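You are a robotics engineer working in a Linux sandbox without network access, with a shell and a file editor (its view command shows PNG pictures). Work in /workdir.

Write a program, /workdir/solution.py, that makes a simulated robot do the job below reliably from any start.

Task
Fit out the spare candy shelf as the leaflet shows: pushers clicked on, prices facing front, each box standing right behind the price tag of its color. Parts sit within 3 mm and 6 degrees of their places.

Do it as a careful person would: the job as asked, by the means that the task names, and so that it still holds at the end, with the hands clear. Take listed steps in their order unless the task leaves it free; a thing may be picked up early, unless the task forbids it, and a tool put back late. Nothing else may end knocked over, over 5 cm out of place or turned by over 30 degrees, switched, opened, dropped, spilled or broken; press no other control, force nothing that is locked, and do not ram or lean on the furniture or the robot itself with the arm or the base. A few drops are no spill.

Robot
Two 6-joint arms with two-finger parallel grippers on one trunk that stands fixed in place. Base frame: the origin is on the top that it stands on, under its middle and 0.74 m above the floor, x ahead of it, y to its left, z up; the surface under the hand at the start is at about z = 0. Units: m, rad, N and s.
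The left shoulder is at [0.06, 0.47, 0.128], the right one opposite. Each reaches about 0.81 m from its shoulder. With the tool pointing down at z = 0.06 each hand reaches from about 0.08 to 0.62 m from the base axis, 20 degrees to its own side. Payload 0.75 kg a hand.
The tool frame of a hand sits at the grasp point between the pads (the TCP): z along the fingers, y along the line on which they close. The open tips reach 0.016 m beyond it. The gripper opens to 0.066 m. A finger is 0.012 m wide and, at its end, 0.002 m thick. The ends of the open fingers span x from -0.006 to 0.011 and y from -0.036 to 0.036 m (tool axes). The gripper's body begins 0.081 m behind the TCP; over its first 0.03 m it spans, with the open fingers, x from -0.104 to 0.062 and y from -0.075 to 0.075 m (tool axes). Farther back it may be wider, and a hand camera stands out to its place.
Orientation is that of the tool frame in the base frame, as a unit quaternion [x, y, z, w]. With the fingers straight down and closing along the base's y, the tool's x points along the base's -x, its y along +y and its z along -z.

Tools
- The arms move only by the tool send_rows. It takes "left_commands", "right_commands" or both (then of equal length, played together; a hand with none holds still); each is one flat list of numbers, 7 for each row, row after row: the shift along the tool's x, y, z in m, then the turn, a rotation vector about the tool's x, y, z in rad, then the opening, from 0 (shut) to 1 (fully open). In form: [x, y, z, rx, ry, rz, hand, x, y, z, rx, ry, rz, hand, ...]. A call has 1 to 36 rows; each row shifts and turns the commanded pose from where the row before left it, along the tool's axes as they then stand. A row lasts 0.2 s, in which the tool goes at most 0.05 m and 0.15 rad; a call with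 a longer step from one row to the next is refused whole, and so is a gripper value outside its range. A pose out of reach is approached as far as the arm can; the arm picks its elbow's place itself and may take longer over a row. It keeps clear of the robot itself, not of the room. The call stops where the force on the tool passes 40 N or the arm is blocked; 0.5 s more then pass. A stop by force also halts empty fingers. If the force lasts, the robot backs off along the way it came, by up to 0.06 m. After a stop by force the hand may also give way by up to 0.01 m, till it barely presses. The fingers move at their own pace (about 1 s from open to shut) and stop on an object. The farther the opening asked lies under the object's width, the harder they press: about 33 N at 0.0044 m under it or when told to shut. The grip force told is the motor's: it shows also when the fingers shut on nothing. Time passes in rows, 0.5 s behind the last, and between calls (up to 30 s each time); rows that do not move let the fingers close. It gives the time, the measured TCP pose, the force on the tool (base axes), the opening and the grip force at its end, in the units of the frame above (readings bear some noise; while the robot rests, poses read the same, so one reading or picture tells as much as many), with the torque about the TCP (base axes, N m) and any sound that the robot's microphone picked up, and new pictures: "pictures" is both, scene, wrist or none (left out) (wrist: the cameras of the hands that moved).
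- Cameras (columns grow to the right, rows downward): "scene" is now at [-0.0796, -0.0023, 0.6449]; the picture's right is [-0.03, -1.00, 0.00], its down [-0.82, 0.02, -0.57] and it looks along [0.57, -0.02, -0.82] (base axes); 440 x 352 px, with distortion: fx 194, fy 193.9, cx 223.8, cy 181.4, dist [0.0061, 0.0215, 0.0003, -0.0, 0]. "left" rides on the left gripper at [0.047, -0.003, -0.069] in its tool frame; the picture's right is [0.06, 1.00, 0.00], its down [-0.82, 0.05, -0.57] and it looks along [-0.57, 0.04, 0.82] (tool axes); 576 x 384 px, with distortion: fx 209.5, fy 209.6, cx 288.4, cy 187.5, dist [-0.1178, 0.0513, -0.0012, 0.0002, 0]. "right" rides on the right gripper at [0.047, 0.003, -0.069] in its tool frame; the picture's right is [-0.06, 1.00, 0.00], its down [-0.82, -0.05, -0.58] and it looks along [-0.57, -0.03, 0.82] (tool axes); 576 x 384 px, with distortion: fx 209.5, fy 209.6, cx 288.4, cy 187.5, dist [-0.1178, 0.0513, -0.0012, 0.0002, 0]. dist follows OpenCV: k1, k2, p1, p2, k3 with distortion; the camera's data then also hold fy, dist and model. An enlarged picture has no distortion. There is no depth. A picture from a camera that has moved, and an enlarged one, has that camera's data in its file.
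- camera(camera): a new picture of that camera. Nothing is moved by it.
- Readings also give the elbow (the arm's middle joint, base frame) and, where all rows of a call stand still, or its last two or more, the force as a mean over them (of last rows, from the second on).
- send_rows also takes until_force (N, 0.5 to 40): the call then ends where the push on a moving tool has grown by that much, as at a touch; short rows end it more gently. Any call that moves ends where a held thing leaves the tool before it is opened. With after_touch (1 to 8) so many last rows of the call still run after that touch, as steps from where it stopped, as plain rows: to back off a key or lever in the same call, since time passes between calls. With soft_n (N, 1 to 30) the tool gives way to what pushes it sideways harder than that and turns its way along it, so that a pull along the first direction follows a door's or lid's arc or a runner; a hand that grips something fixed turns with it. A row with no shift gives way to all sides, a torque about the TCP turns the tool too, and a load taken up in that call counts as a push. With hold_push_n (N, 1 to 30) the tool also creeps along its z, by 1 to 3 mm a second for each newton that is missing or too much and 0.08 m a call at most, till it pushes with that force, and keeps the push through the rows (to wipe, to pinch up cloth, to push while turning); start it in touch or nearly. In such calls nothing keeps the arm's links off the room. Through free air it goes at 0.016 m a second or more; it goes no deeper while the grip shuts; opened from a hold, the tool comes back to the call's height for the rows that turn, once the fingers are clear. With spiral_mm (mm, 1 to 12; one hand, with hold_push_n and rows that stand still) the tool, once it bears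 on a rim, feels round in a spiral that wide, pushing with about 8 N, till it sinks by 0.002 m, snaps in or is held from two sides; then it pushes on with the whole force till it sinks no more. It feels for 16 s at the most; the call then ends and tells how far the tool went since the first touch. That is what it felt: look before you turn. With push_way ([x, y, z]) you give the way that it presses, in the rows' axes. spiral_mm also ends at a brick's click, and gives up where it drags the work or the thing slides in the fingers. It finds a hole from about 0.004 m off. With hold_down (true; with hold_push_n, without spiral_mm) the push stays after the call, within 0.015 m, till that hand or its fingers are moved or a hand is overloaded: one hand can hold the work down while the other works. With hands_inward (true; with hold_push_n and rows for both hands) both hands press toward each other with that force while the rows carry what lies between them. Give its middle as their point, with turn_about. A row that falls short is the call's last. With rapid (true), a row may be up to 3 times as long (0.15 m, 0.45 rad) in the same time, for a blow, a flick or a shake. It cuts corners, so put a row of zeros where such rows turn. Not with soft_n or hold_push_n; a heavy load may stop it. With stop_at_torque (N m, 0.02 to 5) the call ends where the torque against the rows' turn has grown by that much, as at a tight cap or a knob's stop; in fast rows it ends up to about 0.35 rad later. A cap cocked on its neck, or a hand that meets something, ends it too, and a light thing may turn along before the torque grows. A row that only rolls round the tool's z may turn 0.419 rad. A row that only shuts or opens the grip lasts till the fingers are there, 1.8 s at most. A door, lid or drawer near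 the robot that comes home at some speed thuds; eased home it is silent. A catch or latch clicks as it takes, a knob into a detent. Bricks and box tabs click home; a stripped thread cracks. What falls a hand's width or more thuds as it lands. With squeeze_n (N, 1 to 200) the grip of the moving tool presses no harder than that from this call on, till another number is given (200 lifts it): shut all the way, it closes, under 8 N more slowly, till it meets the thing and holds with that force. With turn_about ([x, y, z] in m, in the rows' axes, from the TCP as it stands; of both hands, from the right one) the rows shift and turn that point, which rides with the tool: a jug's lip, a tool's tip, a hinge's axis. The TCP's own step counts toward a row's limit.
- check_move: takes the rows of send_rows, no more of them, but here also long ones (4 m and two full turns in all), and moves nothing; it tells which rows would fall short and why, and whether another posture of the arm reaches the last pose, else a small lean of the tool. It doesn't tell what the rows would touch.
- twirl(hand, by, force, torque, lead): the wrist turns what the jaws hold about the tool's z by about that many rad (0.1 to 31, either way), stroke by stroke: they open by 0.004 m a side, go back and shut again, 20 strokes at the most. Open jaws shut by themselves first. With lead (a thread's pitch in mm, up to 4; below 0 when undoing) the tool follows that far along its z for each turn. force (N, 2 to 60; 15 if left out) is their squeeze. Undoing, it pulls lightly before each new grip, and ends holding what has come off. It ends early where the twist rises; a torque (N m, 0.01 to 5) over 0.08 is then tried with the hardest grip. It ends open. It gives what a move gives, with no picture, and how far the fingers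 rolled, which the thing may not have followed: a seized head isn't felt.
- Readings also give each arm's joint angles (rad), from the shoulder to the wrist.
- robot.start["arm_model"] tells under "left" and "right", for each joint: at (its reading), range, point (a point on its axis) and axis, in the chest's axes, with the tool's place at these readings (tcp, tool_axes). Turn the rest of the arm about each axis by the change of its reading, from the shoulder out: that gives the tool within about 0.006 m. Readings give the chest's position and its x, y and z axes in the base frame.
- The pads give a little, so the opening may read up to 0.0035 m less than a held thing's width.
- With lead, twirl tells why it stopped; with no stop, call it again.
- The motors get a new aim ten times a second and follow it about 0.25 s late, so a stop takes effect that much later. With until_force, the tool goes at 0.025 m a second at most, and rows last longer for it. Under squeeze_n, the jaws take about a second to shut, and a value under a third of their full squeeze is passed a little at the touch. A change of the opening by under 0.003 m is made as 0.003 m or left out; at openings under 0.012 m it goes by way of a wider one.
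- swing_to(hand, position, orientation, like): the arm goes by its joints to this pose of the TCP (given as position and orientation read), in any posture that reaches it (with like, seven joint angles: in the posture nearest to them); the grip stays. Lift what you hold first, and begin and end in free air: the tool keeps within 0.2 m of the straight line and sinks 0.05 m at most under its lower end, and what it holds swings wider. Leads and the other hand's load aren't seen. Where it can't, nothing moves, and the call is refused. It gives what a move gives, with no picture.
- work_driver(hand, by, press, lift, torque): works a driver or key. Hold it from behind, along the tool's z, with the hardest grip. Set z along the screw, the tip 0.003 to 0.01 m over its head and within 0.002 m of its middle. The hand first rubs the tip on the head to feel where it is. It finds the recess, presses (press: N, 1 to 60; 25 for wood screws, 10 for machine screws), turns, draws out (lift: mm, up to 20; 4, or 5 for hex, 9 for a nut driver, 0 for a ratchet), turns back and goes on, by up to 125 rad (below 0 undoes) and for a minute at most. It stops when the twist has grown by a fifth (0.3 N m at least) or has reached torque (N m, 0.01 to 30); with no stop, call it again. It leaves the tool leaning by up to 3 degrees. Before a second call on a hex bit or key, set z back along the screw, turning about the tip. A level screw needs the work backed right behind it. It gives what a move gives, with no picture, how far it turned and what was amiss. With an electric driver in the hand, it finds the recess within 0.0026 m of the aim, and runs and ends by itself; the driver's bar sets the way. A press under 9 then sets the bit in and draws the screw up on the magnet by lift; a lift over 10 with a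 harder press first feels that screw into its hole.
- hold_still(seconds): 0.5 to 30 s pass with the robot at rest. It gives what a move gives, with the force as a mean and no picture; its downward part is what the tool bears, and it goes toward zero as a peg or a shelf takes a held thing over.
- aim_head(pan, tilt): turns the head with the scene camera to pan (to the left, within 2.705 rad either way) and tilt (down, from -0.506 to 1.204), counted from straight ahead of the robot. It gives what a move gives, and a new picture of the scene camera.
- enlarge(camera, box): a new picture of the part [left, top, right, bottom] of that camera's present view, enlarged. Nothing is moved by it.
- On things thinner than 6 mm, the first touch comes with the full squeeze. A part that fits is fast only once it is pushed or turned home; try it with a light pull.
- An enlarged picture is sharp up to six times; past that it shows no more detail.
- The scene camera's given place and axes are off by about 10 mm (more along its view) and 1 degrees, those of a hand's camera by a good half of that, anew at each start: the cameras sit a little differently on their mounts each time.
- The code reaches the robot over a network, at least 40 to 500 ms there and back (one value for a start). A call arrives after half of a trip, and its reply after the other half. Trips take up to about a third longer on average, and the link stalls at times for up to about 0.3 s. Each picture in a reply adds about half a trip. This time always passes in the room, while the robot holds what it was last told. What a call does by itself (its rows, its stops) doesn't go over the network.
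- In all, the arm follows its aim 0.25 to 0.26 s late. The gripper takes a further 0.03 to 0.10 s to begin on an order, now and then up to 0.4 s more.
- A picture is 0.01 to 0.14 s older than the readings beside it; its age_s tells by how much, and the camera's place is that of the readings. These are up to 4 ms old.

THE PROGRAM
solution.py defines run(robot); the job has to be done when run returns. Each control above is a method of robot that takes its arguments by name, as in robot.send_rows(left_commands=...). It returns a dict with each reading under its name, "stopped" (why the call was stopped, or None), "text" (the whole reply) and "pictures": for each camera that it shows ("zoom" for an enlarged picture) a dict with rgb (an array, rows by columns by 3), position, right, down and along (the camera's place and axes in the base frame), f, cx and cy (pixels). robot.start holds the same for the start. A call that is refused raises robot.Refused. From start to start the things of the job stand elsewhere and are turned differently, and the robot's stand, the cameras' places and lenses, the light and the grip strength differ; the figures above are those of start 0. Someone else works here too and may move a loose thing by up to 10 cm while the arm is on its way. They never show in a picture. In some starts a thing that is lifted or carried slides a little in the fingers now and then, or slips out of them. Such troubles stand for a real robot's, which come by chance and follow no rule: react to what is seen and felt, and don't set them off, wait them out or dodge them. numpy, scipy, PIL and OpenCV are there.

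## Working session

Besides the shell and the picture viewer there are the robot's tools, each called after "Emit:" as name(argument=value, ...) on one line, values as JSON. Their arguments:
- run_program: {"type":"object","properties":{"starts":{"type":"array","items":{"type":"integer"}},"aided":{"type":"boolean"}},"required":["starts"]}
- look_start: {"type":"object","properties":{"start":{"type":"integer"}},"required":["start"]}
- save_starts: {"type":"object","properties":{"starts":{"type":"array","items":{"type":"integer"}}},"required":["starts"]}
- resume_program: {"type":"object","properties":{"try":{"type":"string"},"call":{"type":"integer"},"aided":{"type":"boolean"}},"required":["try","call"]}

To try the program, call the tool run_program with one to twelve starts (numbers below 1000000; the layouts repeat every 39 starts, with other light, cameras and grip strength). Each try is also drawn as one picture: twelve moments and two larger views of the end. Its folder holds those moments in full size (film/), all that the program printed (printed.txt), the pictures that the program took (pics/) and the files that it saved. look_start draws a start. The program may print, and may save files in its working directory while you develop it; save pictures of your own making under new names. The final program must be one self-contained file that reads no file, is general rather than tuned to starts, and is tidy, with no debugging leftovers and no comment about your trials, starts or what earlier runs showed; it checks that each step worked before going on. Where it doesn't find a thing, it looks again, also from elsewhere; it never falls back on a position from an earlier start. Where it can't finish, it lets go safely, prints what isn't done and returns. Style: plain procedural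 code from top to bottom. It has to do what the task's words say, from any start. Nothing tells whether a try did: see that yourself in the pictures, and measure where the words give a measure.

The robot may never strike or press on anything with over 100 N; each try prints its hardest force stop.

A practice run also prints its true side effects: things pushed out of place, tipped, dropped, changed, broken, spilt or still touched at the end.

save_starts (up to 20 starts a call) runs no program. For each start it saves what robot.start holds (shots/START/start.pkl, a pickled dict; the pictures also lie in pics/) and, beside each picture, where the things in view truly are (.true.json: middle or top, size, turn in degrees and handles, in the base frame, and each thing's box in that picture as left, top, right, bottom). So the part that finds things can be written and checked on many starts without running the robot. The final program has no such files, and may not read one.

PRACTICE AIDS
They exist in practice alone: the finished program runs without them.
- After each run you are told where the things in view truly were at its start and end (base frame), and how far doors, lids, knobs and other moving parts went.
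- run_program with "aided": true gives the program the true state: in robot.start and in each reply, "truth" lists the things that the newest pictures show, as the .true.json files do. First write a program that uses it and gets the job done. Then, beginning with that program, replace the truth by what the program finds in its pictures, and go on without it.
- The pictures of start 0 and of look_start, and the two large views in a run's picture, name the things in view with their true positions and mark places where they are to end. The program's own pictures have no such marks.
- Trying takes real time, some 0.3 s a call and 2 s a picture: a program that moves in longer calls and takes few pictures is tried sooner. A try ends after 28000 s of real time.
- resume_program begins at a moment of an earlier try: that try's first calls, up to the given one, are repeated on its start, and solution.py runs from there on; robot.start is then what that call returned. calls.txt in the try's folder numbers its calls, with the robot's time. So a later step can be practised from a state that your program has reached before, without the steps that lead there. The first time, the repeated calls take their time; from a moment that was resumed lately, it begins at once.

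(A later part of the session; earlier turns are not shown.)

```bash
cd /workdir && cat src/c_vision.py src/d_motion.py
```

```text
# ---------------------------------------------------------------- fitting shapes to pictures

def camera_place(picture):
    axes = np.c_[picture['right'], picture['down'], picture['along']]
    return frame(Rotation.from_matrix(axes).as_matrix(), picture['position'])


def make_view(picture, T, balls):
    """An enlarged picture, the camera's pose, and the robot's balls that may hide things in it."""
    return dict(rgb=picture['rgb'].astype(np.float32), f=picture['f'], centre=np.array([picture['cx'], picture['cy']]) - 0.5,
                T=T, balls=balls[norm(balls[:, :3] - T[:3, 3], axis=1) > balls[:, 3] + 0.006], blurs={})


def blurred(view, step):
    if step not in view['blurs']:
        view['blurs'][step] = cv2.GaussianBlur(view['rgb'], (0, 0), 0.8 * step)
    return view['blurs'][step]


def project(view, points):
    """Pixels of points that are given in the camera's frame."""
    return points[..., :2] / np.maximum(points[..., 2:], 1e-3) * view['f'] + view['centre']


def pixels(view, points):
    return project(view, apply(inv(view['T']), points))


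def at_height(view, uv, z):
    """The point at the height z that is seen at a pixel."""
    way = np.append((uv - view['centre']) / view['f'], np.ones(np.shape(uv)[:-1] + (1,)), -1) @ view['T'][:3, :3].T
    return view['T'][:3, 3] + way * (z - view['T'][2, 3]) / np.minimum(way[..., 2:], -1e-3)


def sample(image, uv):
    uv = uv.astype(np.float32)
    return cv2.remap(image, uv[..., 0], uv[..., 1], cv2.INTER_LINEAR, borderMode=cv2.BORDER_REPLICATE)


def behind_pieces(planes, eye, points, grow, skip):
    """Which points do the pieces, grown a little, hide from the eye? The first bit of each ray doesn't count."""
    ways = (eye - points).T.astype(np.float32)
    flat = planes.reshape(-1, 4).astype(np.float32)
    rate = flat[:, :3] @ ways
    share = -(flat[:, :3] @ points.T.astype(np.float32) + flat[:, 3:] - grow) / np.where(abs(rate) < 1e-9, 1e-9, rate)
    enter = np.where(rate < -1e-9, share, -9).reshape(len(planes), FACES, -1).max(1)
    leave = np.where(rate >= -1e-9, share, 9).reshape(len(planes), FACES, -1).min(1)
    return (np.maximum(enter, skip / norm(ways, axis=0)) < np.minimum(leave, 1)).any(0)


def behind_balls(balls, eye, points):
    centres = balls[:, :3] - eye
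    depth = np.clip(unit(points - eye) @ centres.T, 0, norm(points - eye, axis=1)[:, None])
    misses = (centres ** 2).sum(1) - 2 * depth * (unit(points - eye) @ centres.T) + depth ** 2
    return (misses < (balls[:, 3] + 0.002) ** 2).any(1)


def seen_edges(model, T, view, others):
    """The edge points of a shape at the pose T that a view shows, with pixels, outward normals and weights."""
    to_camera = inv(view['T']) @ T
    eye = inv(to_camera)[:3, 3]
    ray = unit(eye - model['points'])
    upper, lower = (model['upper'] * ray).sum(1), (model['lower'] * ray).sum(1)
    least = np.minimum(upper, lower)
    crease = (least > 0) & model['creased']
    keep = np.where(least > 0, np.where(crease, least > 0.02, least < 0.03), np.maximum(upper, lower) > 0)
    keep &= (~model['top'] | (upper > 0.15)) & (abs((model['along'] * ray).sum(1)) < 0.97)
    out = unit(np.cross(model['along'], ray))
    out *= np.sign((out * (model['lower'] + np.where(crease, -1, 1)[:, None] * model['upper'])).sum(1))[:, None]
    ridge = unit(model['upper'] * np.where(model['top'], 0.3, 1)[:, None] + model['lower'])
    points = model['points'] + model['rounding'][:, None] * np.where(crease[:, None], ridge, out)
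    local = apply(to_camera, points)
    uv = project(view, local)
    keep &= (local[:, 2] > 0.02) & (uv > 4).all(1) & (uv < np.array(view['rgb'].shape[1::-1]) - 5).all(1)
    i = np.flatnonzero(keep)
    if len(i):
        i = i[~behind_pieces(model['planes'], eye, points[i], -0.0003, 0.0012)]
    if len(i) and len(view['balls']):
        i = i[~behind_balls(view['balls'], view['T'][:3, 3], apply(T, points[i]))]
    if len(i) and len(others):
        i = i[~behind_pieces(others, view['T'][:3, 3], apply(T, points[i]), 0.0005, 0.002)]
    along = unit(project(view, apply(to_camera, points[i] + 1e-4 * model['along'][i])) - uv[i])
    normal = np.c_[-along[:, 1], along[:, 0]]
    normal *= np.sign(((project(view, apply(to_camera, points[i] + 1e-4 * out[i])) - uv[i]) * normal).sum(1))[:, None]
    inner = crease[i] & ~model['top'][i]
    return dict(points=points[i], uv=uv[i], normal=normal, inner=inner, sign=np.where(inner, 0, model['sign'][i]),
                weight=model['weight'][i] * np.where(inner, 0.3, 1) * np.clip(np.maximum(upper, lower)[i] / 0.25, 0.1, 1))


def find_edges(model, view, edges, reach):
    """How many pixels each edge lies from where it is expected, and how clear it is."""
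    step = 1 if reach < 9 else 2 if reach < 20 else 4
    count = int(np.ceil(reach / step)) + 2
    offsets = np.arange(-count, count + 1.0) * step
    uv = edges['uv'][:, None] + offsets[:, None] * edges['normal'][:, None]
    along = edges['normal'][:, None, ::-1] * [step, -step]
    profile = sum(sample(blurred(view, step), uv + k * along) for k in (-1.5, 0, 1.5)) / 3
    drop = profile[:, :-2] - profile[:, 2:]
    strength = np.maximum(drop @ model['tint'] * edges['sign'][:, None],
                          norm(drop, axis=2) * 0.6 * np.where(edges['sign'], model['lax'], 1)[:, None])
    level = profile[:, 2:-2].mean(2) + 40
    before, here, after = strength[:, :-2], strength[:, 1:-1], strength[:, 2:]
    peak = (here >= before) & (here > after)
    best = np.arange(len(uv)), (peak * here / (here + 0.15 * level) * np.exp(-0.7 * (offsets[2:-2] / reach) ** 2)).argmax(1)
    fine = 0.5 * (before - after)[best] / np.minimum((before - 2 * here + after)[best], -1e-9)
    return offsets[2:-2][best[1]] + step * np.clip(fine, -0.5, 0.5), peak[best] * np.clip((here[best] / level[best] - 0.025) / 0.1, 0, 1)


def belief(T, axes, tolerances):
    """Information about a pose T, from tolerances along and about the axes of another frame."""
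    rows = adjoint(inv(axes) @ T) / tolerances[:, None]
    return rows.T @ rows


def fit(model, T, views, others, prior, reaches=(4, 2.5, 1.5, 1, 0.6), start=None):
    """Refines a pose on the edges in the views; reaches are in millimetres.

    Gives the pose, the share of its visible edges that were found, and the pose's information matrix.
    """
    expected, share, information = T, 0.0, prior
    T = T if start is None else start
    for reach in reaches:
        found = []
        for view in views:
            edges = seen_edges(model, T, view, others)
            if len(edges['uv']) >= 6:
                scale = view['f'] * MM / np.median(norm(apply(T, edges['points']) - view['T'][:3, 3], axis=1))
                span = np.clip(reach * scale, 2, 48)
                offset, clear = find_edges(model, view, edges, span)
                found.append((view, edges, edges['uv'] + offset[:, None] * edges['normal'], clear * edges['weight'], span, scale))
        if not found:
            return T, 0.0, prior
        for _ in range(3):
            information, slope, matched = prior, prior @ to_step(inv(expected) @ T), 0.0
            for view, edges, goal, weight, span, scale in found:
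                to_camera = inv(view['T']) @ T
                local = apply(to_camera, edges['points'])
                error = ((project(view, local) - goal) * edges['normal']).sum(1)
                pull = np.c_[edges['normal'], -(edges['normal'] * local[:, :2]).sum(1) / local[:, 2]] * view['f'] / local[:, 2:]
                pull = pull @ to_camera[:3, :3]
                rows = np.c_[pull, np.cross(edges['points'], pull)]
                trust = weight / (1 + (error / (0.35 * span)) ** 2) ** 2 / (0.5 * span) ** 2
                information = information + rows.T @ (rows * trust[:, None])
                slope = slope + rows.T @ (trust * error)
                matched += (weight * np.exp(-(error / max(1.2, 0.5 * scale)) ** 2)).sum()
            T = T @ from_step(-np.linalg.solve(information, slope))
        share = matched / (sum(item[1]['weight'].sum() for item in found) + 4)
    return T, share, information


def stain(view, colour, most=1):
    """How much each pixel looks like the stuff of a thing: 0 is not at all, 1 or more is clearly."""
    if colour not in view:
        image = blurred(view, 1)
        r, g, b = np.moveaxis(np.log(image + 15), -1, 0)
        warm, sunny = r - g, g - b
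        if colour == 'red':
            value = np.minimum(warm - 1.6 * sunny - 0.05, warm - 0.15) / 0.15
        elif colour == 'green':
            value = np.minimum(-warm - 0.08, sunny - 0.04) / 0.12
        elif colour == 'yellow':
            value = np.minimum(np.minimum(sunny - 2 * warm - 0.08, sunny - 0.18), 2 * warm + 0.25) / 0.15
        elif colour == 'grey':
            value = np.minimum((0.2 - (r - b)) / 0.15, (np.percentile(g, 90) - 0.1 - g) / 0.2)
        else:
            value = np.minimum((0.33 - abs(r - b - 0.05)) / 0.12, (b - np.percentile(g, 80) + 0.5) / 0.2)
        view[colour] = value
    return np.clip(view[colour], 0, most)


def outline_mask(model, T, view, grow=0):
    mask = np.zeros(view['rgb'].shape[:2], np.uint8)
    for piece in model['pieces']:
        corners = np.clip(pixels(view, apply(T, piece)), -3000, 3000)
        cv2.fillConvexPoly(mask, cv2.convexHull(np.round(corners).astype(np.int32)), 1)
    return cv2.dilate(mask, np.ones((2 * grow + 1,) * 2)) > 0


def slopes(image, step):
    """Soft unit gradients of an image, blurred for a search in steps of so many pixels."""
    soft = cv2.GaussianBlur(image, (0, 0), max(0.7, 0.55 * step))
    gradient = np.dstack([cv2.Sobel(soft, cv2.CV_32F, 1, 0), cv2.Sobel(soft, cv2.CV_32F, 0, 1)]) * max(step, 1.3) / 8
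    return gradient / (norm(gradient, axis=2, keepdims=True) + 0.12)


def ranked(results):
    return sorted(results, key=lambda result: -result[0])


def search(model, poses, view, image, others, span, step, count):
    """Slides the shape in each of the poses over an image that is bright on it; gives the best places."""
    middle = apply(poses[0], [model['middle']])[0]
    gradient = slopes(image, step * view['f'] / norm(middle - view['T'][:3, 3]))
    line = np.arange(-span, span + 1e-6, step)
    slides = np.array(list(itertools.product(line, line))) @ np.array([X, Y])
    flow = pixels(view, middle + slides) - pixels(view, middle[None])
    results = []
    for T in poses:
        edges = seen_edges(model, T, view, others)
        i = np.flatnonzero(~edges['inner'])
        i = i[::len(i) // 90 + 1]
        if len(i) > 8:
            drop = -(sample(gradient, edges['uv'][i] + flow[:, None]) * edges['normal'][i]).sum(2)
            drop = np.where(edges['sign'][i], np.maximum(drop * edges['sign'][i], 0), abs(drop))
            score = (drop ** 2 @ edges['weight'][i]) / (edges['weight'][i].sum() + 10)
            results.append((score.max(), shift(*slides[score.argmax()]) @ T))
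    return [T for _, T in ranked(results)[:count]]


def likeness(model, T, views, others):
    """How well the views bear out a shape at the pose T: its edges are there, with its colour inside them."""
    scores, weights = [0.0], [8.0]
    for view in views:
        edges = seen_edges(model, T, view, others)
        if len(edges['uv']) >= 6:
            scale = view['f'] * MM / norm(apply(T, [model['middle']])[0] - view['T'][:3, 3])
            offset, clear = find_edges(model, view, edges, max(2, 1.5 * scale))
            inside = edges['uv'] - edges['normal'] * np.clip(1.3 * scale, 1, 3)
            lining = np.where(edges['sign'], sample(stain(view, model['colour']), inside[None])[0], 1)
            scores += list(clear * np.exp(-(offset / max(1.2, 0.8 * scale)) ** 2) * (0.3 + 0.7 * lining))
            weights += list(edges['weight'])
    return np.average(scores, weights=weights)


def peaks(image, apart, least, count):
    """The highest places of an image, as pixels."""
    image, found = image.astype(np.float32), []
    while len(found) < count and image.max() > least:
        row, column = np.unravel_index(image.argmax(), image.shape)
        cv2.circle(image, (int(column), int(row)), apart, 0, -1)
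        found.append(np.array([column, row], float))
    return found


def blobs(model, view, free, count):
    """The free pixels at which a patch of a thing's colour and size stands out most from its ground."""
    scale = 16 * view['T'][2, 3] / (-view['T'][2, 2] * view['f'] * model['size'])
    layers = np.dstack([np.log(view['rgb'] + 15), 0.3 * stain(view, model['colour']) * free])
    small = cv2.GaussianBlur(cv2.resize(layers, None, fx=scale, fy=scale, interpolation=cv2.INTER_AREA), (0, 0), 0.8)
    ring = [np.roll(small, (round(10 * np.sin(angle)), round(10 * np.cos(angle))), (0, 1)) for angle in np.arange(0, 360, 30) * DEG]
    contrast = np.percentile(norm(small - np.array(ring), axis=3), 30, axis=0)
    return [(uv + 0.5) / scale for uv in peaks(contrast * small[..., 3], 5, 0.008, count)]


def blob_guesses(model, rests, view, spots, others):
    """Poses of a thing that suit the patches of its colour at these pixels."""
    image, guesses = stain(view, model['colour'], 2.5) + stain(view, model['colour']) / 2, []
    for uv in spots:
        poses = []
        for rest in rests:
            spot = at_height(view, uv, apply(rest, [model['middle']])[0, 2] + TRAY_FLOOR)
            poses += list(shift(*spot[:2], TRAY_FLOOR) @ turn(2, np.arange(0, 360 if model is PUSHER else 180, 9) * DEG) @ rest)
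        guesses += search(model, poses, view, image, others, 0.4 * model['size'], 0.0025, 4 + min(2 * len(rests), 20))
    return guesses


def line_guesses(view, free, heights, rolls):
    """Poses of a divider whose top edge lies on a straight line in the picture, with its ends at two of these heights."""
    lines = cv2.createLineSegmentDetector().detect(blurred(view, 1)[..., 2].astype(np.uint8))[0]
    guesses = []
    for ends in [] if lines is None else lines.reshape(-1, 2, 2):
        for pair in itertools.product(heights, heights) if free[tuple(ends.mean(0)[::-1].astype(int))] else []:
            a, b = at_height(view, ends, np.array(pair)[:, None])
            length = norm(b - a)
            if 0.08 < length < 0.215:
                line = shift(*(a + b) / 2) @ turn(2, np.arctan2(*(b - a)[1::-1])) @ turn(1, np.arcsin((a - b)[2] / length))
                guesses += [line @ turn(0, roll) @ shift(x * (0.096 - length / 2), 0, -0.058) for roll in rolls for x in (-1, 0, 1)]
    return guesses


def best_poses(model, guesses, views, others, tolerances, least=0.2):
    """The guesses that fit best, refined, as pairs of likeness and pose."""
    results = []
    for guess in guesses:
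        prior = belief(guess, shift(*apply(guess, [model['middle']])[0]), tolerances)
        T = fit(model, guess, views, others, prior, (6, 4, 2.5))[0]
        if likeness(model, T, views, others) >= least:
            T = fit(model, T, views, others, prior, (2.5, 1.5, 1))[0]
            results.append((likeness(model, T, views, others), T))
    return ranked(results)


def print_bands(model, T, view, others):
    """How purely the lower, middle and upper band of a thing's front show its own colour; None if the view doesn't show it."""
    low, high = model['corners'].min(0), model['corners'].max(0)
    heights = np.array([[0.22], [0.51], [0.78]]) + np.linspace(-0.1, 0.1, 6)
    points = apply(T, [(low[0], y * high[1], z * high[2]) for z in heights.ravel() for y in np.linspace(-0.7, 0.7, 24)])
    eye, uv = view['T'][:3, 3], pixels(view, points)
    seen = ~behind_pieces(others, eye, points, 0.0005, 0.002) & ~behind_balls(view['balls'], eye, points)
    seen &= (uv > 4).all(1) & (uv < np.array(view['rgb'].shape[1::-1]) - 5).all(1) & (unit(points - eye) @ T[:3, 0] > 0.3)
    if seen.mean() < 0.45 or sample(stain(view, model['colour']), uv[None])[0, seen].mean() < 0.15:
        return None
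    purity = sample(view['rgb'], uv[None])[0] @ model['tint']
    purity = np.clip(purity / max(np.percentile(purity[seen], 85), 10), 0, 1)
    return np.where(seen, purity, purity[seen].mean() - 0.12).reshape(3, -1).mean(1)


# ---------------------------------------------------------------- driving the arms

PLAY = np.array([5, 10, 7.5, 2, 1.8, 4.5]) * 0.001
STIFFNESS = np.array([50, 240, 200, 33, 100, 10])
PARKED = np.array([0, -0.75, 2.2, 0, 1.6, 0])
MAST = np.array([(-0.25 * min(z, 0.25), 0, z, 0.055) for z in np.arange(0, 0.7, 0.05)])
FEET = np.array([(*SHOULDER[hand][:2], z, radius) for hand in HANDS for z, radius in ((-0.02, 0.11), (0.07, 0.075))])
SENSES = np.array(list(itertools.product((-1, 0, 1), repeat=6)))


def jacobian(hand, q, point=np.eye(4)):
    """How a frame that rides on the tool moves along and about its own axes, for each joint."""
    T = links(hand, q + np.r_[np.zeros((1, 6)), np.eye(6) * 1e-5])[2] @ point
    D = inv(T[0]) @ T[1:]
    return np.c_[D[:, :3, 3], D[:, 2, 1], D[:, 0, 2], D[:, 1, 0]].T / 1e-5


def note_readings(arm, reply):
    """Merges the arm's pose and joint readings into one set of joint angles."""
    hand, mirror = arm['hand'], -SIDE[arm['hand']]
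    q = angles(hand, frame(Rotation.from_quat(reply[hand + '_orientation']).as_matrix(), reply[hand + '_position']))
    read = np.array(reply[hand + '_joint angles'])[[0, 1, 3, 4, 5, 6]] * [mirror, 1, 1, mirror, 1, mirror] + JOINT_ZERO
    rows = jacobian(hand, q) * 0.0008 / spread(0.07, 0.07)[:, None]
    arm['q'] = q + np.linalg.solve(rows.T @ rows + np.eye(6), (read - q + np.pi) % (2 * np.pi) - np.pi)
    arm['width'] = reply[hand + '_grip_width']


def new_arm(hand, start):
    """'errors' holds how far the arm's foot, its six joints and its camera lie from their readings."""
    arm = dict(hand=hand, errors=np.zeros(18), lead=np.zeros(6), opening=OPENING, part=None)
    note_readings(arm, start)
    arm['aim'] = arm['q']
    arm['mount'] = inv(links(hand, arm['q'])[2]) @ camera_place(start['pictures'][hand])
    return arm


def tool_pose(arm, q=None):
    q = arm['q'] if q is None else q
    return from_step(arm['errors'][:6]) @ links(arm['hand'], q + arm['errors'][6:12])[2]


def joints_for(arm, T):
    return angles(arm['hand'], inv(from_step(arm['errors'][:6])) @ T) - arm['errors'][6:12]


def camera_mount(arm):
    return arm['mount'] @ from_step(arm['errors'][12:])


def holder(world, part):
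    return next((arm for arm in world['arms'].values() if arm['part'] is part), None)


def part_pose(world, part):
    arm = holder(world, part)
    return tool_pose(arm) @ arm['grip'] if arm else part['pose']


def row_lengths(hand, path):
    """The steps of a path of joint angles, in rows of an easy speed."""
    T = links(hand, path)[2]
    steps = inv(T[:-1]) @ T[1:]
    return np.maximum(norm(steps[:, :3, 3], axis=1) / 0.036, Rotation.from_matrix(steps[:, :3, :3]).magnitude() / 0.12)


def between(path, places):
    return np.stack([np.interp(places, np.arange(len(path)), joint) for joint in np.transpose(path)], -1)


def command(world, arm, aims, **options):
    """Sends the rows that take the arm's aim through these joint angles. Raises RuntimeError if anything goes amiss."""
    hand = arm['hand']
    aims = np.r_[[arm['aim']], aims]
    pieces = np.ceil(row_lengths(hand, aims) / 1.15 + 1e-6).astype(int)
    T = links(hand, between(aims, np.r_[0, np.cumsum(np.repeat(1 / pieces, pieces))]))[2]
    rows = np.array([[*to_step(step), arm['opening'] / OPENING] for step in inv(T[:-1]) @ T[1:]])
    for first in range(0, len(rows), 36):
        try:
            reply = world['robot'].send_rows(**{hand + '_commands': rows[first:first + 36].ravel().tolist()}, **options)
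        except world['robot'].Refused as refusal:
            raise RuntimeError(f'a move of the {hand} arm was refused: {refusal}')
        world['heard'] += str(reply.get('heard', ''))
        arm['aim'] = angles(hand, T[min(first + 36, len(rows))])
        trouble = reply['stopped'] or next((key for key in reply if 'reach' in key), None)
        if trouble:
            note_readings(arm, reply)
            arm['aim'], arm['lead'] = arm['q'], np.zeros(6)
        for each in world['arms'].values():
            note_readings(each, reply)
            if each['part'] and each['width'] < 0.8 * each['held'] - 0.0006:
                trouble = f"the {each['part']['name']} slipped out"
                each['part'].update(pose=None, fallen=True)
                each['part'] = None
        if trouble:
            raise RuntimeError(f'the {hand} arm stopped: {trouble}')
    arm['aim'] = aims[-1]
    return reply


def drive(world, arm, path, pace=1.0):
    """Leads the joints along a path, each ahead of it by its play."""
    fine = between(path, np.linspace(0, len(path) - 1, 121))
    run = np.r_[0, np.cumsum(row_lengths(arm['hand'], fine) + 1e-9)]
    count = int(np.ceil(run[-1] / pace))
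    knots = np.r_[0, 0.35, 1:count, count - 0.35, count] / count if count > 1 else np.array([0, 1.0])
    path = between(fine, np.interp(knots * run[-1], run, np.arange(121)))
    leads = [arm['lead']]
    for step in np.diff(path, axis=0):
        leads.append(np.where(abs(step) > 5e-4, np.sign(step) * PLAY, leads[-1]))
    reply = command(world, arm, np.r_[path + [leads[1], *leads[1:]], [path[-1] + leads[-1]] * 2])
    arm['lead'], arm['aim'] = leads[-1], arm['q'] + leads[-1]
    return reply


def straight(arm, start, goal):
    """Joint angles along a straight line between two tool poses."""
    step = to_step(inv(start) @ goal)
    return joints_for(arm, np.array([start @ from_step(step * share) for share in np.linspace(0, 1, 13)]))


def slide(world, arm, goal, pace=0.5):
    path = straight(arm, tool_pose(arm), goal)
    if joint_room(path).min() < -0.1 or abs(np.diff(path, axis=0)).max() > 0.5:
        raise RuntimeError(f"the {arm['hand']} arm can't reach along its way")
    drive(world, arm, path, pace)


def glide(world, arm, point, goal, tolerances):
    """Brings a frame on the tool toward a goal nearby, by shifting the aim: small turns of it would come in jerks.

    Each joint follows only once its aim leads it by its play, so all ways in which they may move or rest are tried.
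    """
    hand, before, lead = arm['hand'], arm['q'], arm['lead']
    miss = to_step(inv(tool_pose(arm) @ point) @ goal) / tolerances
    miss = (miss - np.clip(miss, -0.4, 0.4)) * [1, 1, 1, 0, 0, 0]
    effect = jacobian(hand, before + arm['errors'][6:12], point) / tolerances[:, None]
    rates = inv(jacobian(hand, arm['aim']))[:, :3]
    low, high = np.minimum(lead, -PLAY), np.maximum(lead, PLAY)
    rows = np.swapaxes((effect * abs(SENSES)[:, None]) @ rates, 1, 2)
    wanted = miss - (abs(SENSES) * (lead - np.where(SENSES > 0, high, low))) @ effect.T
    pushes = np.linalg.solve(rows @ np.swapaxes(rows, 1, 2) + np.eye(3) / 0.015 ** 2, rows @ wanted[..., None])[..., 0]
    wound = lead + pushes @ rates.T
    steps = wound - np.clip(wound, low, high)
    doubt = 0.08 * PLAY * (steps * lead < 0) * norm(effect, axis=0)
    best = (((miss - steps @ effect.T) ** 2).sum(1) + (doubt ** 2).sum(1) + (norm(pushes, axis=1) / 0.015) ** 2).argmin()
    shares = [*np.linspace(0, 1, 2 + int(norm(pushes[best]) / 0.008))[1:], 1, 1, 1]
    reply = command(world, arm, angles(hand, links(hand, arm['aim'])[2] @ np.array([shift(*pushes[best] * k) for k in shares])))
    went = arm['q'] - before
    arm['lead'] = np.where(abs(went) > 0.0012, np.sign(went) * PLAY, np.clip(wound[best] - went, -2 * PLAY, 2 * PLAY))
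    return reply


def missed(arm, point, goal, tolerances):
    """How many of its tolerances a frame on the tool is off a goal, along and about the goal's axes."""
    return abs(to_step(inv(goal) @ tool_pose(arm) @ point)) / tolerances


def settle(world, arm, point, goal, tolerances):
    for _ in range(7):
        if missed(arm, point, goal, tolerances)[:3].max() < 1:
            return
        glide(world, arm, point, goal, tolerances)


def line_up(world, arm, point, goal, tolerances, way):
    """Comes to a goal along the vector way, again and again till the turn is right as well."""
    aimed = goal
    for _ in range(5):
        slide(world, arm, shift(*-way) @ aimed @ inv(point), 0.3)
        slide(world, arm, shift(*-way / 3) @ aimed @ inv(point), 0.2)
        glide(world, arm, point, goal, tolerances)
        if missed(arm, point, goal, tolerances)[3:].max() < 1:
            break
        aimed = aimed @ from_step(to_step(inv(tool_pose(arm) @ point) @ goal) * [0, 0, 0, 0.7, 0.7, 0.7])
    settle(world, arm, point, goal, tolerances)


def set_grip(world, arm, opening, **options):
    arm['opening'] = opening
    command(world, arm, [arm['aim']] * 2, **options)


def relax(world, arm):
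    """Takes the aim back to where the arm is, so that it pushes no more."""
    arm['lead'] = np.zeros(6)
    command(world, arm, [arm['q']] * 2)


# ---------------------------------------------------------------- keeping clear

def placed(model, T):
    return model['planes'] @ inv(T)


def obstacles(world, *ignored):
    """The faces of all known things."""
    things = [(SHELF, world['shelf']), (LEAFLET, world['leaflet'])]
    things += [(part['model'], part_pose(world, part)) for part in world['parts'] if not any(part is other for other in ignored)]
    return np.concatenate([np.zeros((0, FACES, 4))] + [placed(model, T) for model, T in things if T is not None])


def robot_balls(arm, q=None, width=None):
    q = arm['q'] if q is None else q
    links_balls = moved(from_step(arm['errors'][:6]), arm_balls(arm['hand'], q + arm['errors'][6:12]))
    return np.concatenate([moved(tool_pose(arm, q), hand_balls(arm['width'] if width is None else width)), links_balls], -2)


def gap_to(planes, balls, floor=0.0):
    """Least gap between each set of balls and the table or the things with these faces."""
    near = np.concatenate([plane_distance(planes, balls[i:i + 60, :, :3]) for i in range(0, len(balls), 60)])
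    return (np.minimum(near, balls[..., 2] - floor) - balls[..., 3]).min(1)


def gap_to_robot(world, arm, balls, with_other=True):
    other = robot_balls(world['arms'][OTHER[arm['hand']]]) if with_other else MAST
    hand = balls[:, :FINGER_BALLS + len(PALM)]
    return np.minimum(ball_gap(balls[:, ::2], np.r_[MAST, other[::2]]), ball_gap(hand[:, ::2], FEET))


def clearance(world, arm, path, with_other=True):
    """How far the arm, with what it holds, stays from everything else at each of these joint angles."""
    balls = robot_balls(arm, path)
    if arm['part']:
        points = arm['part']['model']['points'][::4]
        balls = np.concatenate([balls, moved(tool_pose(arm, path) @ arm['grip'], np.c_[points, 0 * points[:, 0]])], 1)
    return np.minimum(gap_to(obstacles(world, arm['part']), balls, RIM), gap_to_robot(world, arm, balls, with_other))


def route(world, arm, goal):
    """A path of joint angles to the goal that keeps clear, by way of one higher place if need be."""
    start = arm['q']
    ends = tool_pose(arm, np.array([start, goal]))[:, :3, 3]
    ends_gap = clearance(world, arm, np.array([start, goal]))
    chance = np.random.default_rng(0)
    middles = start + (goal - start) * chance.uniform(0.05, 0.95, (150, 1))
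    middles += chance.normal(0, [0.3, 0.25, 0.3, 0.4, 0.3, 0.3], (150, 6)) * chance.uniform(0.2, 1.5, (150, 1))
    middles = np.r_[[(start + goal) / 2], np.clip(middles - [0, 0.15, 0, 0, 0, 0], JOINT_LOW + 0.05, JOINT_HIGH - 0.05)]
    for middle in sorted(middles, key=lambda q: norm(q - start) + norm(goal - q)):
        for count in (11, 61):
            path = between([start, middle, goal], np.linspace(0, 2, count))
            away = norm(tool_pose(arm, path)[:, None, :3, 3] - ends, axis=2)
            if (clearance(world, arm, path) < np.minimum((ends_gap + 0.1 * away).min(1) - 0.003, 0.025)).any():
                break
        else:
            return [start, middle, goal]
    return None


def travel(world, arm, goal):
    """Moves through free air to the joint angles goal; the other arm makes room if it is in the way."""
    other = world['arms'][OTHER[arm['hand']]]
    blocked = not other['part'] and ball_gap(robot_balls(arm, goal), robot_balls(other)) < 0.03
    path = None if blocked else route(world, arm, goal)
    if path is None and not other['part'] and norm(other['q'] - PARKED) > 0.2:
        way_out = route(world, other, PARKED)
        if way_out:
            drive(world, other, way_out)
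        path = route(world, arm, goal)
    if path is None:
        raise RuntimeError(f"no free way for the {arm['hand']} arm")
    drive(world, arm, path, 0.7 if arm['part'] else 1.0)


def park(world):
    for arm in world['arms'].values():
        if not arm['part'] and norm(arm['q'] - PARKED) > 0.2:
            travel(world, arm, PARKED)
```

```bash
cd /workdir && cat src/e_find.py
```

```text
# ---------------------------------------------------------------- looking

CLEAR_RAY = unit(np.array([0, -0.37, 1]))
GROUNDED = spread([15, 15, 1], [0.7, 0.7, 10])
SLIDING = spread([8, 8, 0.02], [0.01, 0.01, 3])
FLIPS = np.array([np.eye(4), turn(2, np.pi), turn(0, np.pi), turn(1, np.pi)])
PLAIN = 0.82


def camera_pose(world, camera):
    return world['scene'] if camera == 'scene' else tool_pose(world['arms'][camera]) @ camera_mount(world['arms'][camera])


def all_balls(world):
    return np.concatenate([robot_balls(arm) for arm in world['arms'].values()])


def enlarged(world, camera, box):
    picture = world['robot'].enlarge(camera=camera, box=[float(edge) for edge in box])['pictures']['zoom']
    return make_view(picture, camera_pose(world, camera), all_balls(world))


def look(world, camera, points, margin=0.012):
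    """An enlarged view of the room round these points."""
    lens = world['robot'].start['pictures'][camera]
    size = np.array(lens['rgb'].shape[1::-1])
    local = apply(inv(camera_pose(world, camera)), points)
    local[:, 2] = np.maximum(local[:, 2], 0.03)
    flat = np.clip(local[:, :2] / local[:, 2:], -1.3, 1.3)
    square = (flat ** 2).sum(1, keepdims=True)
    uv = flat * (1 + lens['dist'][0] * square + lens['dist'][1] * square ** 2) * lens['f'] + [lens['cx'], lens['cy']]
    rim = margin * lens['f'] / np.median(local[:, 2])
    low, high = np.clip(uv.min(0) - rim, 0, size), np.clip(uv.max(0) + rim, 0, size)
    half = size / 2 * np.clip(((high - low) / size).max(), 1 / 6, 0.85)
    middle = np.clip((low + high) / 2, half, size - half)
    return enlarged(world, camera, [*(middle - half), *(middle + half)])


def table_view(world):
    """The whole table from the head, joined from enlarged pictures."""
    lens = world['robot'].start['pictures']['scene']
    width, height = lens['rgb'].shape[1::-1]
    corner = np.array([0.03 * width, 0.15 * height])
    picture = dict(rgb=np.zeros((int(1.9 * height), int(2.8 * width), 3), np.float32), f=3 * lens['f'],
                   cx=3 * (lens['cx'] - corner[0]), cy=3 * (lens['cy'] - corner[1]))
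    view = make_view(picture, world['scene'], all_balls(world))
    for place in itertools.product(range(3), range(2)):
        low = corner + np.array(place) * [width, height] * 0.305
        tile = enlarged(world, 'scene', [*low, *(low + np.array([width, height]) / 3)])
        scale = view['f'] / tile['f']
        cv2.warpAffine(tile['rgb'][3:-3, 3:-3], np.c_[np.eye(2) * scale, view['centre'] - scale * (tile['centre'] - 3)],
                       view['rgb'].shape[1::-1], view['rgb'], cv2.INTER_LINEAR, cv2.BORDER_TRANSPARENT)
    return view


def within_reach(view):
    """The pixels that show the table where the arms can work."""
    height, width = view['rgb'].shape[:2]
    ground = at_height(view, np.mgrid[:width, :height].T.astype(float), 0.03)
    return (ground[..., 0] > 0.02) & (ground[..., 0] < 0.64) & (abs(ground[..., 1]) < 0.56)


def level(T):
    return shift(*T[:2, 3]) @ turn(2, np.arctan2(T[1, 0], T[0, 0]))


def find_shelf(world, view, tolerances):
    """The shelf's pose as the head sees it, or None."""
    patch = cv2.morphologyEx(((stain(view, 'grey') > 0.5) & within_reach(view)).astype(np.uint8), cv2.MORPH_CLOSE, np.ones((9, 9)))
    depth = cv2.distanceTransform(np.pad(patch, 1), cv2.DIST_L2, 3)[1:-1, 1:-1]
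    others = obstacles(world)[len(SHELF['planes']):]
    for uv in peaks(depth, 45, 0, 5):
        poses = shift(*at_height(view, uv, 0.01)[:2]) @ turn(2, np.arange(-60, 61, 3) * DEG)
        guesses = search(SHELF, poses, view, np.log(blurred(view, 1)[..., 0] + 20), others, 0.06, 0.004, 4)
        fits = [fit(SHELF, T, [view], others, belief(T, T, tolerances), (8, 6, 4, 3, 2, 1.5)) for T in guesses]
        T, share, _ = max(fits, key=lambda result: result[1], default=(None, 0, None))
        if share > 0.4:
            close = look(world, 'scene', apply(T, SHELF['corners']))
            T, share, _ = fit(SHELF, T, [close], others, belief(T, T, tolerances))
            if share > 0.5:
                return T
    return None


def follow_shelf(world):
    """Looks where the shelf stands now. What has been set into it goes along."""
    shelf, others = world['shelf'], obstacles(world)[len(SHELF['planes']):]
    view = look(world, 'scene', apply(shelf, SHELF['corners']), 0.03)
    fits = [fit(SHELF, shelf, [view], others, belief(shelf, shelf, SLIDING), (2, 1.2, 0.8, 0.6))]
    if fits[0][1] < 0.6:
        guesses = search(SHELF, shelf @ turn(2, np.arange(-8, 9, 1) * DEG), view, np.log(blurred(view, 1)[..., 0] + 20), others, 0.024, 0.002, 4)
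        fits += [fit(SHELF, T, [view], others, belief(T, T, SLIDING), (3, 2, 1.2, 0.8, 0.6)) for T in guesses]
    T, share, _ = max(fits, key=lambda result: result[1])
    note('    shelf %.2f' % share, st(inv(shelf) @ T)[[0, 1, 5]])  #dbg
    if share < 0.4:
        T = find_shelf(world, table_view(world), SLIDING)
    if T is None:
        raise RuntimeError('the shelf is not to be seen')
    world['shelf'] = level(T)
    for part in world['parts']:
        if part['place']:
            part['pose'] = world['shelf'] @ inv(shelf) @ part['pose']


def find_leaflet(world, view):
    others = obstacles(world)
    guesses = []
    for x, y in itertools.product((0.4, 0.5, 0.6), np.arange(-0.4, 0.41, 0.1)):
        poses = shift(x, y) @ turn(2, np.arange(-30, 31, 3) * DEG)
        guesses += search(LEAFLET, poses, view, stain(view, 'white'), others, 0.055, 0.005, 1)
    fits = [fit(LEAFLET, T, [view], others, belief(T, T, spread([30, 30, 1], [0.2, 0.5, 6])), (12, 8, 5, 3, 2))[0] for T in guesses]
    return max(fits, key=lambda T: likeness(LEAFLET, T, [view], others))


def read_leaflet(world):
    """The colours from left to right in the leaflet's picture of the finished shelf from above, or None."""
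    panel = np.array([[(0.58 * z, y, z) for y in np.arange(-0.04, -0.205, -0.001)] for z in np.arange(0.005, 0.08, 0.001)])
    panel = apply(world['leaflet'], panel.reshape(-1, 3))
    view = look(world, 'scene', panel)
    uv = pixels(view, panel).reshape(75, -1, 2)
    amounts = {colour: (sample(stain(view, colour), uv) > 0.6).sum(0) for colour in TINTS}
    if min(amount.sum() for amount in amounts.values()) < 60:
        return None
    return sorted(amounts, key=lambda colour: np.convolve(amounts[colour], np.ones(20), 'same').argmax())


def unexplained(world, part, view):
    """The pixels in reach that show neither the leaflet nor another part."""
    free = within_reach(view) & ~outline_mask(LEAFLET, world['leaflet'], view, 2)
    for other in world['parts']:
        if other is not part and other['pose'] is not None:
            free &= ~outline_mask(other['model'], other['pose'], view, 2)
    return free


def changes(part, view):
    """The pixels of the head's view that have changed since it last showed the part; all of them, if it never did."""
    if part['backdrop'] is None:
        return np.ones(view['rgb'].shape[:2], bool)
    change = np.log((blurred(view, 1) + 20) / (part['backdrop'] + np.float32(20)))
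    return norm(change - np.median(change[::5, ::5], (0, 1)), axis=2) > 0.17


def has_room(model, T, others):
    points = apply(T, model['points'])
    return min(plane_distance(others, points).min(), points[:, 2].min() + 0.003) > -0.003


def find_part(world, part, view):
    """Looks in the head's view for a part that stands beside the shelf as it was laid out. Gives its pose or None."""
    model, others = part['model'], obstacles(world, part)
    free = unexplained(world, part, view) & ~outline_mask(SHELF, world['shelf'], view, 2)
    if model is DIVIDER:
        guesses = line_guesses(view, free, [TRAY_FLOOR + 0.058], [0])
    else:
        guesses = blob_guesses(model, model['rests'][:2 if model is PUSHER else 1], view, blobs(model, view, free, 6), others)
    for score, T in best_poses(model, guesses, [view], others, GROUNDED):
        if score > 0.52 and has_room(model, T, others):
            return T if model is PUSHER or T[0, 0] > 0 else T @ turn(2, np.pi)
    return None


def note_found(part, T):
    part.update(pose=T, unread=part['kind'] == 'tag' or (part['kind'] == 'box' and part['fallen']))


def read_print(world, part, view):
    """Tells by its print which side of a tag or box is the front and, if it has fallen, which is the top."""
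    model, arm = part['model'], holder(world, part)
    middle = shift(*model['middle'])
    purer_below = -1 if model is BOXES['green'] else 1
    for flip in (middle @ FLIPS @ inv(middle))[:4 if part['fallen'] else 2]:
        bands = print_bands(model, part_pose(world, part) @ flip, view, obstacles(world, part)) if part['unread'] else None
        if bands is not None and bands[1] < PLAIN and (not part['fallen'] or (bands[0] - bands[2]) * purer_below > 0.05):
            note('   read', part['name'], bands * 100, np.diag(flip))  #dbg
            part.update(pose=part['pose'] @ flip, unread=False)
            if arm:
                arm['grip'] = arm['grip'] @ flip


def survey(world, view):
    """Follows the loose parts that are still about where they were, and looks for the rest."""
    loose = [part for part in world['parts'] if not part['place']]
    backdrop = blurred(view, 1).astype(np.uint8)
    for part in loose:
        if part['pose'] is not None and changes(part, view)[outline_mask(part['model'], part['pose'], view, 2)].mean() > 0.05:
            found = best_poses(part['model'], [part['pose']], [view], obstacles(world, part), GROUNDED)
            part['pose'] = found[0][1] if found and found[0][0] > 0.5 and not part['fallen'] else None
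    for part in sorted(loose, key=lambda part: -part['model']['size']) * 2:
        if part['pose'] is None and not part['fallen']:
            note_found(part, find_part(world, part, view))
    for part in loose:
        if part['pose'] is not None:
            part['backdrop'] = backdrop
            read_print(world, part, view)


# ---------------------------------------------------------------- learning where the hands truly are

ERROR_SIZES = np.r_[spread([20, 20, 4], [0.3, 0.3, 1.5]), np.array([0.7, 0.4, 0.4, 2.5, 1.5, 2.5]) * DEG, spread([3, 3, 8], 0.5)]
SIGHTS = [(0, 15, 0, 0.3), (-25, 30, -80, 0.27), (-20, 45, -150, 0.25), (0, 45, -40, 0.32), (25, 25, 60, 0.24),
          (-30, 35, 130, 0.26), (-50, 30, 30, 0.24), (0, 10, 0, 0.22)]


def sighting(world, arm, target, bearing, lean, roll, distance):
    """Joint angles at which the hand's camera sees the target past the fingers, or None. Angles are in degrees."""
    way = target - SHOULDER[arm['hand']]
    mirror = SIDE[arm['hand']] * DEG
    R = turn(2, np.arctan2(way[1], way[0]) + bearing * mirror) @ turn(1, -lean * DEG) @ DOWN @ turn(2, roll * mirror)
    q = joints_for(arm, shift(*target) @ R @ shift(*-apply(arm['mount'], [CLEAR_RAY * distance])[0]))
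    return q if joint_room(q) > 0 and clearance(world, arm, q[None], False)[0] > 0.03 else None


def sight_shelf(world, arm, wide):
    """Where the hand's camera sees the shelf, and the weights of that measure; None if it doesn't."""
    shelf, others = world['shelf'], obstacles(world)[len(SHELF['planes']):]
    view = enlarged(world, arm['hand'], [60, 0, 516, 280] if wide else [110, 0, 466, 200])
    guesses = search(SHELF, shelf @ turn(2, np.arange(-8, 9, 2) * DEG), view, np.log(blurred(view, 1)[..., 0] + 20), others,
                     0.06 if wide else 0.03, 0.004, 3)
    shifts = [(-8, 0), (8, 0)] + [(0, LANES[0]), (0, LANES[2])] * wide
    guesses += [T @ shift(x * MM, y * MM) for T in guesses[:1] for x, y in shifts] + [shelf]
    fits = [fit(SHELF, T, [view], others, belief(T, T, spread(20, 5)), (10, 8, 6, 4, 3, 2)) for T in guesses]
    T = max(fits, key=lambda result: result[1] - 2 * norm(result[0][:3, 3] - shelf[:3, 3]))[0]
    T, share, information = fit(SHELF, T, [view], others, belief(T, T, spread(20, 5)), (2, 1.5, 1, 0.6))
    note('   sight %.2f' % share, st(inv(shelf) @ T))  #dbg
    if share < 0.5 or norm(T[:3, 3] - shelf[:3, 3]) > (0.07 if wide else 0.035):
        return None
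    return inv(view['T']) @ T, np.linalg.cholesky(inv(inv(information) + np.diag(spread(0.1, 0.04) ** 2))).T


def sights_misfit(errors, arm, shelf, sights):
    trial = dict(arm, errors=errors)
    return np.concatenate([weight @ to_step(inv(tool_pose(trial, q) @ camera_mount(trial) @ seen) @ shelf)
                           for q, seen, weight in sights] + [errors / ERROR_SIZES])


def calibrate(world, arm, first):
    """Looks at the shelf from several sides and fits the arm's errors to where it shows. True if that worked."""
    follow_shelf(world)
    sights, tried = [], 0
    arm['errors'] = np.r_[world['arms'][OTHER[arm['hand']]]['errors'][:2], np.zeros(16)]
    for sight in SIGHTS[first:] + SIGHTS[:first]:
        q = sighting(world, arm, world['shelf'][:3, 3], *sight)
        if q is not None and tried - len(sights) < 3:
            travel(world, arm, q)
            seen, tried = sight_shelf(world, arm, not sights), tried + 1
            if seen:
                more = sights + [(arm['q'], *seen)]
                result = least_squares(sights_misfit, arm['errors'], x_scale=ERROR_SIZES, method='lm', args=(arm, world['shelf'], more))
                if np.sqrt(np.mean(result.fun ** 2)) < 2.8:
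                    sights, arm['errors'] = more, result.x
    travel(world, arm, PARKED)
    note('calibrated', len(sights), tried, np.sqrt(np.mean(sights_misfit(arm['errors'], arm, world['shelf'], sights) ** 2)), arm['errors'][:3] * 1000, CLOCK[0])  #dbg
    return len(sights) >= max(4, tried - 2)


# ---------------------------------------------------------------- seeking a part that is lost

def look_down(world, spot, radius):
    """A view of a spot from the nearer hand that can get over it, each time from another side; None if neither can."""
    for arm in sorted(world['arms'].values(), key=lambda arm: norm(SHOULDER[arm['hand']] - spot)):
        for bearing, lean, roll in world['chance'].uniform([-60, 0, -120], [40, 45, 120], (30, 3)):
            q = sighting(world, arm, spot, bearing, lean, roll, 0.17 + 0.8 * radius)
            if q is not None:
                set_grip(world, arm, OPENING)
                travel(world, arm, q)
                return look(world, arm['hand'], spot[None], radius)
    return None


def find_fallen(world, part, view, head):
    """The pose of a part, however it lies, that both a hand's view and the head's bear out; or None."""
    model, others = part['model'], obstacles(world, part)
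    new = cv2.dilate(changes(part, head).astype(np.float32), np.ones((13, 13)))
    if model is DIVIDER:
        poses = line_guesses(view, within_reach(view), (0.005, 0.022, 0.042, 0.062), np.arange(-90, 91, 30) * DEG)
        poses = [T for T in poses if sample(new, pixels(head, apply(T, model['points'][::12]))[None]).mean() > 0.6]
        guesses = search(model, poses, view, np.log(blurred(view, 1)[..., 2] + 20), others, 0.003, 0.003, 40) if poses else []
    else:
        guesses = blob_guesses(model, leaning_poses(model), view, blobs(model, view, unexplained(world, part, view), 2), others)
    results = []
    for score, T in best_poses(model, guesses, [view], others, spread(25, 20))[:12]:
        if has_room(model, T, others):
            results.append((score + best_poses(model, [T], [head], others, spread(1, 0.4), 0)[0][0] / 2, T))
    dbg(world, 'seek', part, ranked(results)[0][1] if results else np.eye(4), [view], str([(round(s, 2), st(T)) for s, T in ranked(results)[:3]]))  #dbg
    return next((T for score, T in ranked(results) if score > 0.65), None)


def seek(world, part, head):
    """Looks for a part with the hands' cameras: where the head sees something new, then on and beside the shelf."""
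    model, free = part['model'], unexplained(world, part, head) & changes(part, head)
    news = peaks(cv2.GaussianBlur(free * 1.0, (0, 0), 30), 70, 0.01, 3) if model is DIVIDER else blobs(model, head, free, 2)
    spots = [(at_height(head, uv, 0.02), model['size'] / 2 + 0.025) for uv in news]
    for spot, radius in spots + [(spot, 0.14) for spot in apply(world['shelf'], np.outer((0, 0.28, -0.28), Y))]:
        note('SEEK', part['name'], spot * 1000)  #dbg
        view = look_down(world, spot, radius)
        T = find_fallen(world, part, view, head) if view else None
        if T is not None:
            part.update(fallen=part['fallen'] or T[2, 2] < 0.95, backdrop=blurred(head, 1).astype(np.uint8))
            note_found(part, T)
            read_print(world, part, view)
            return
```

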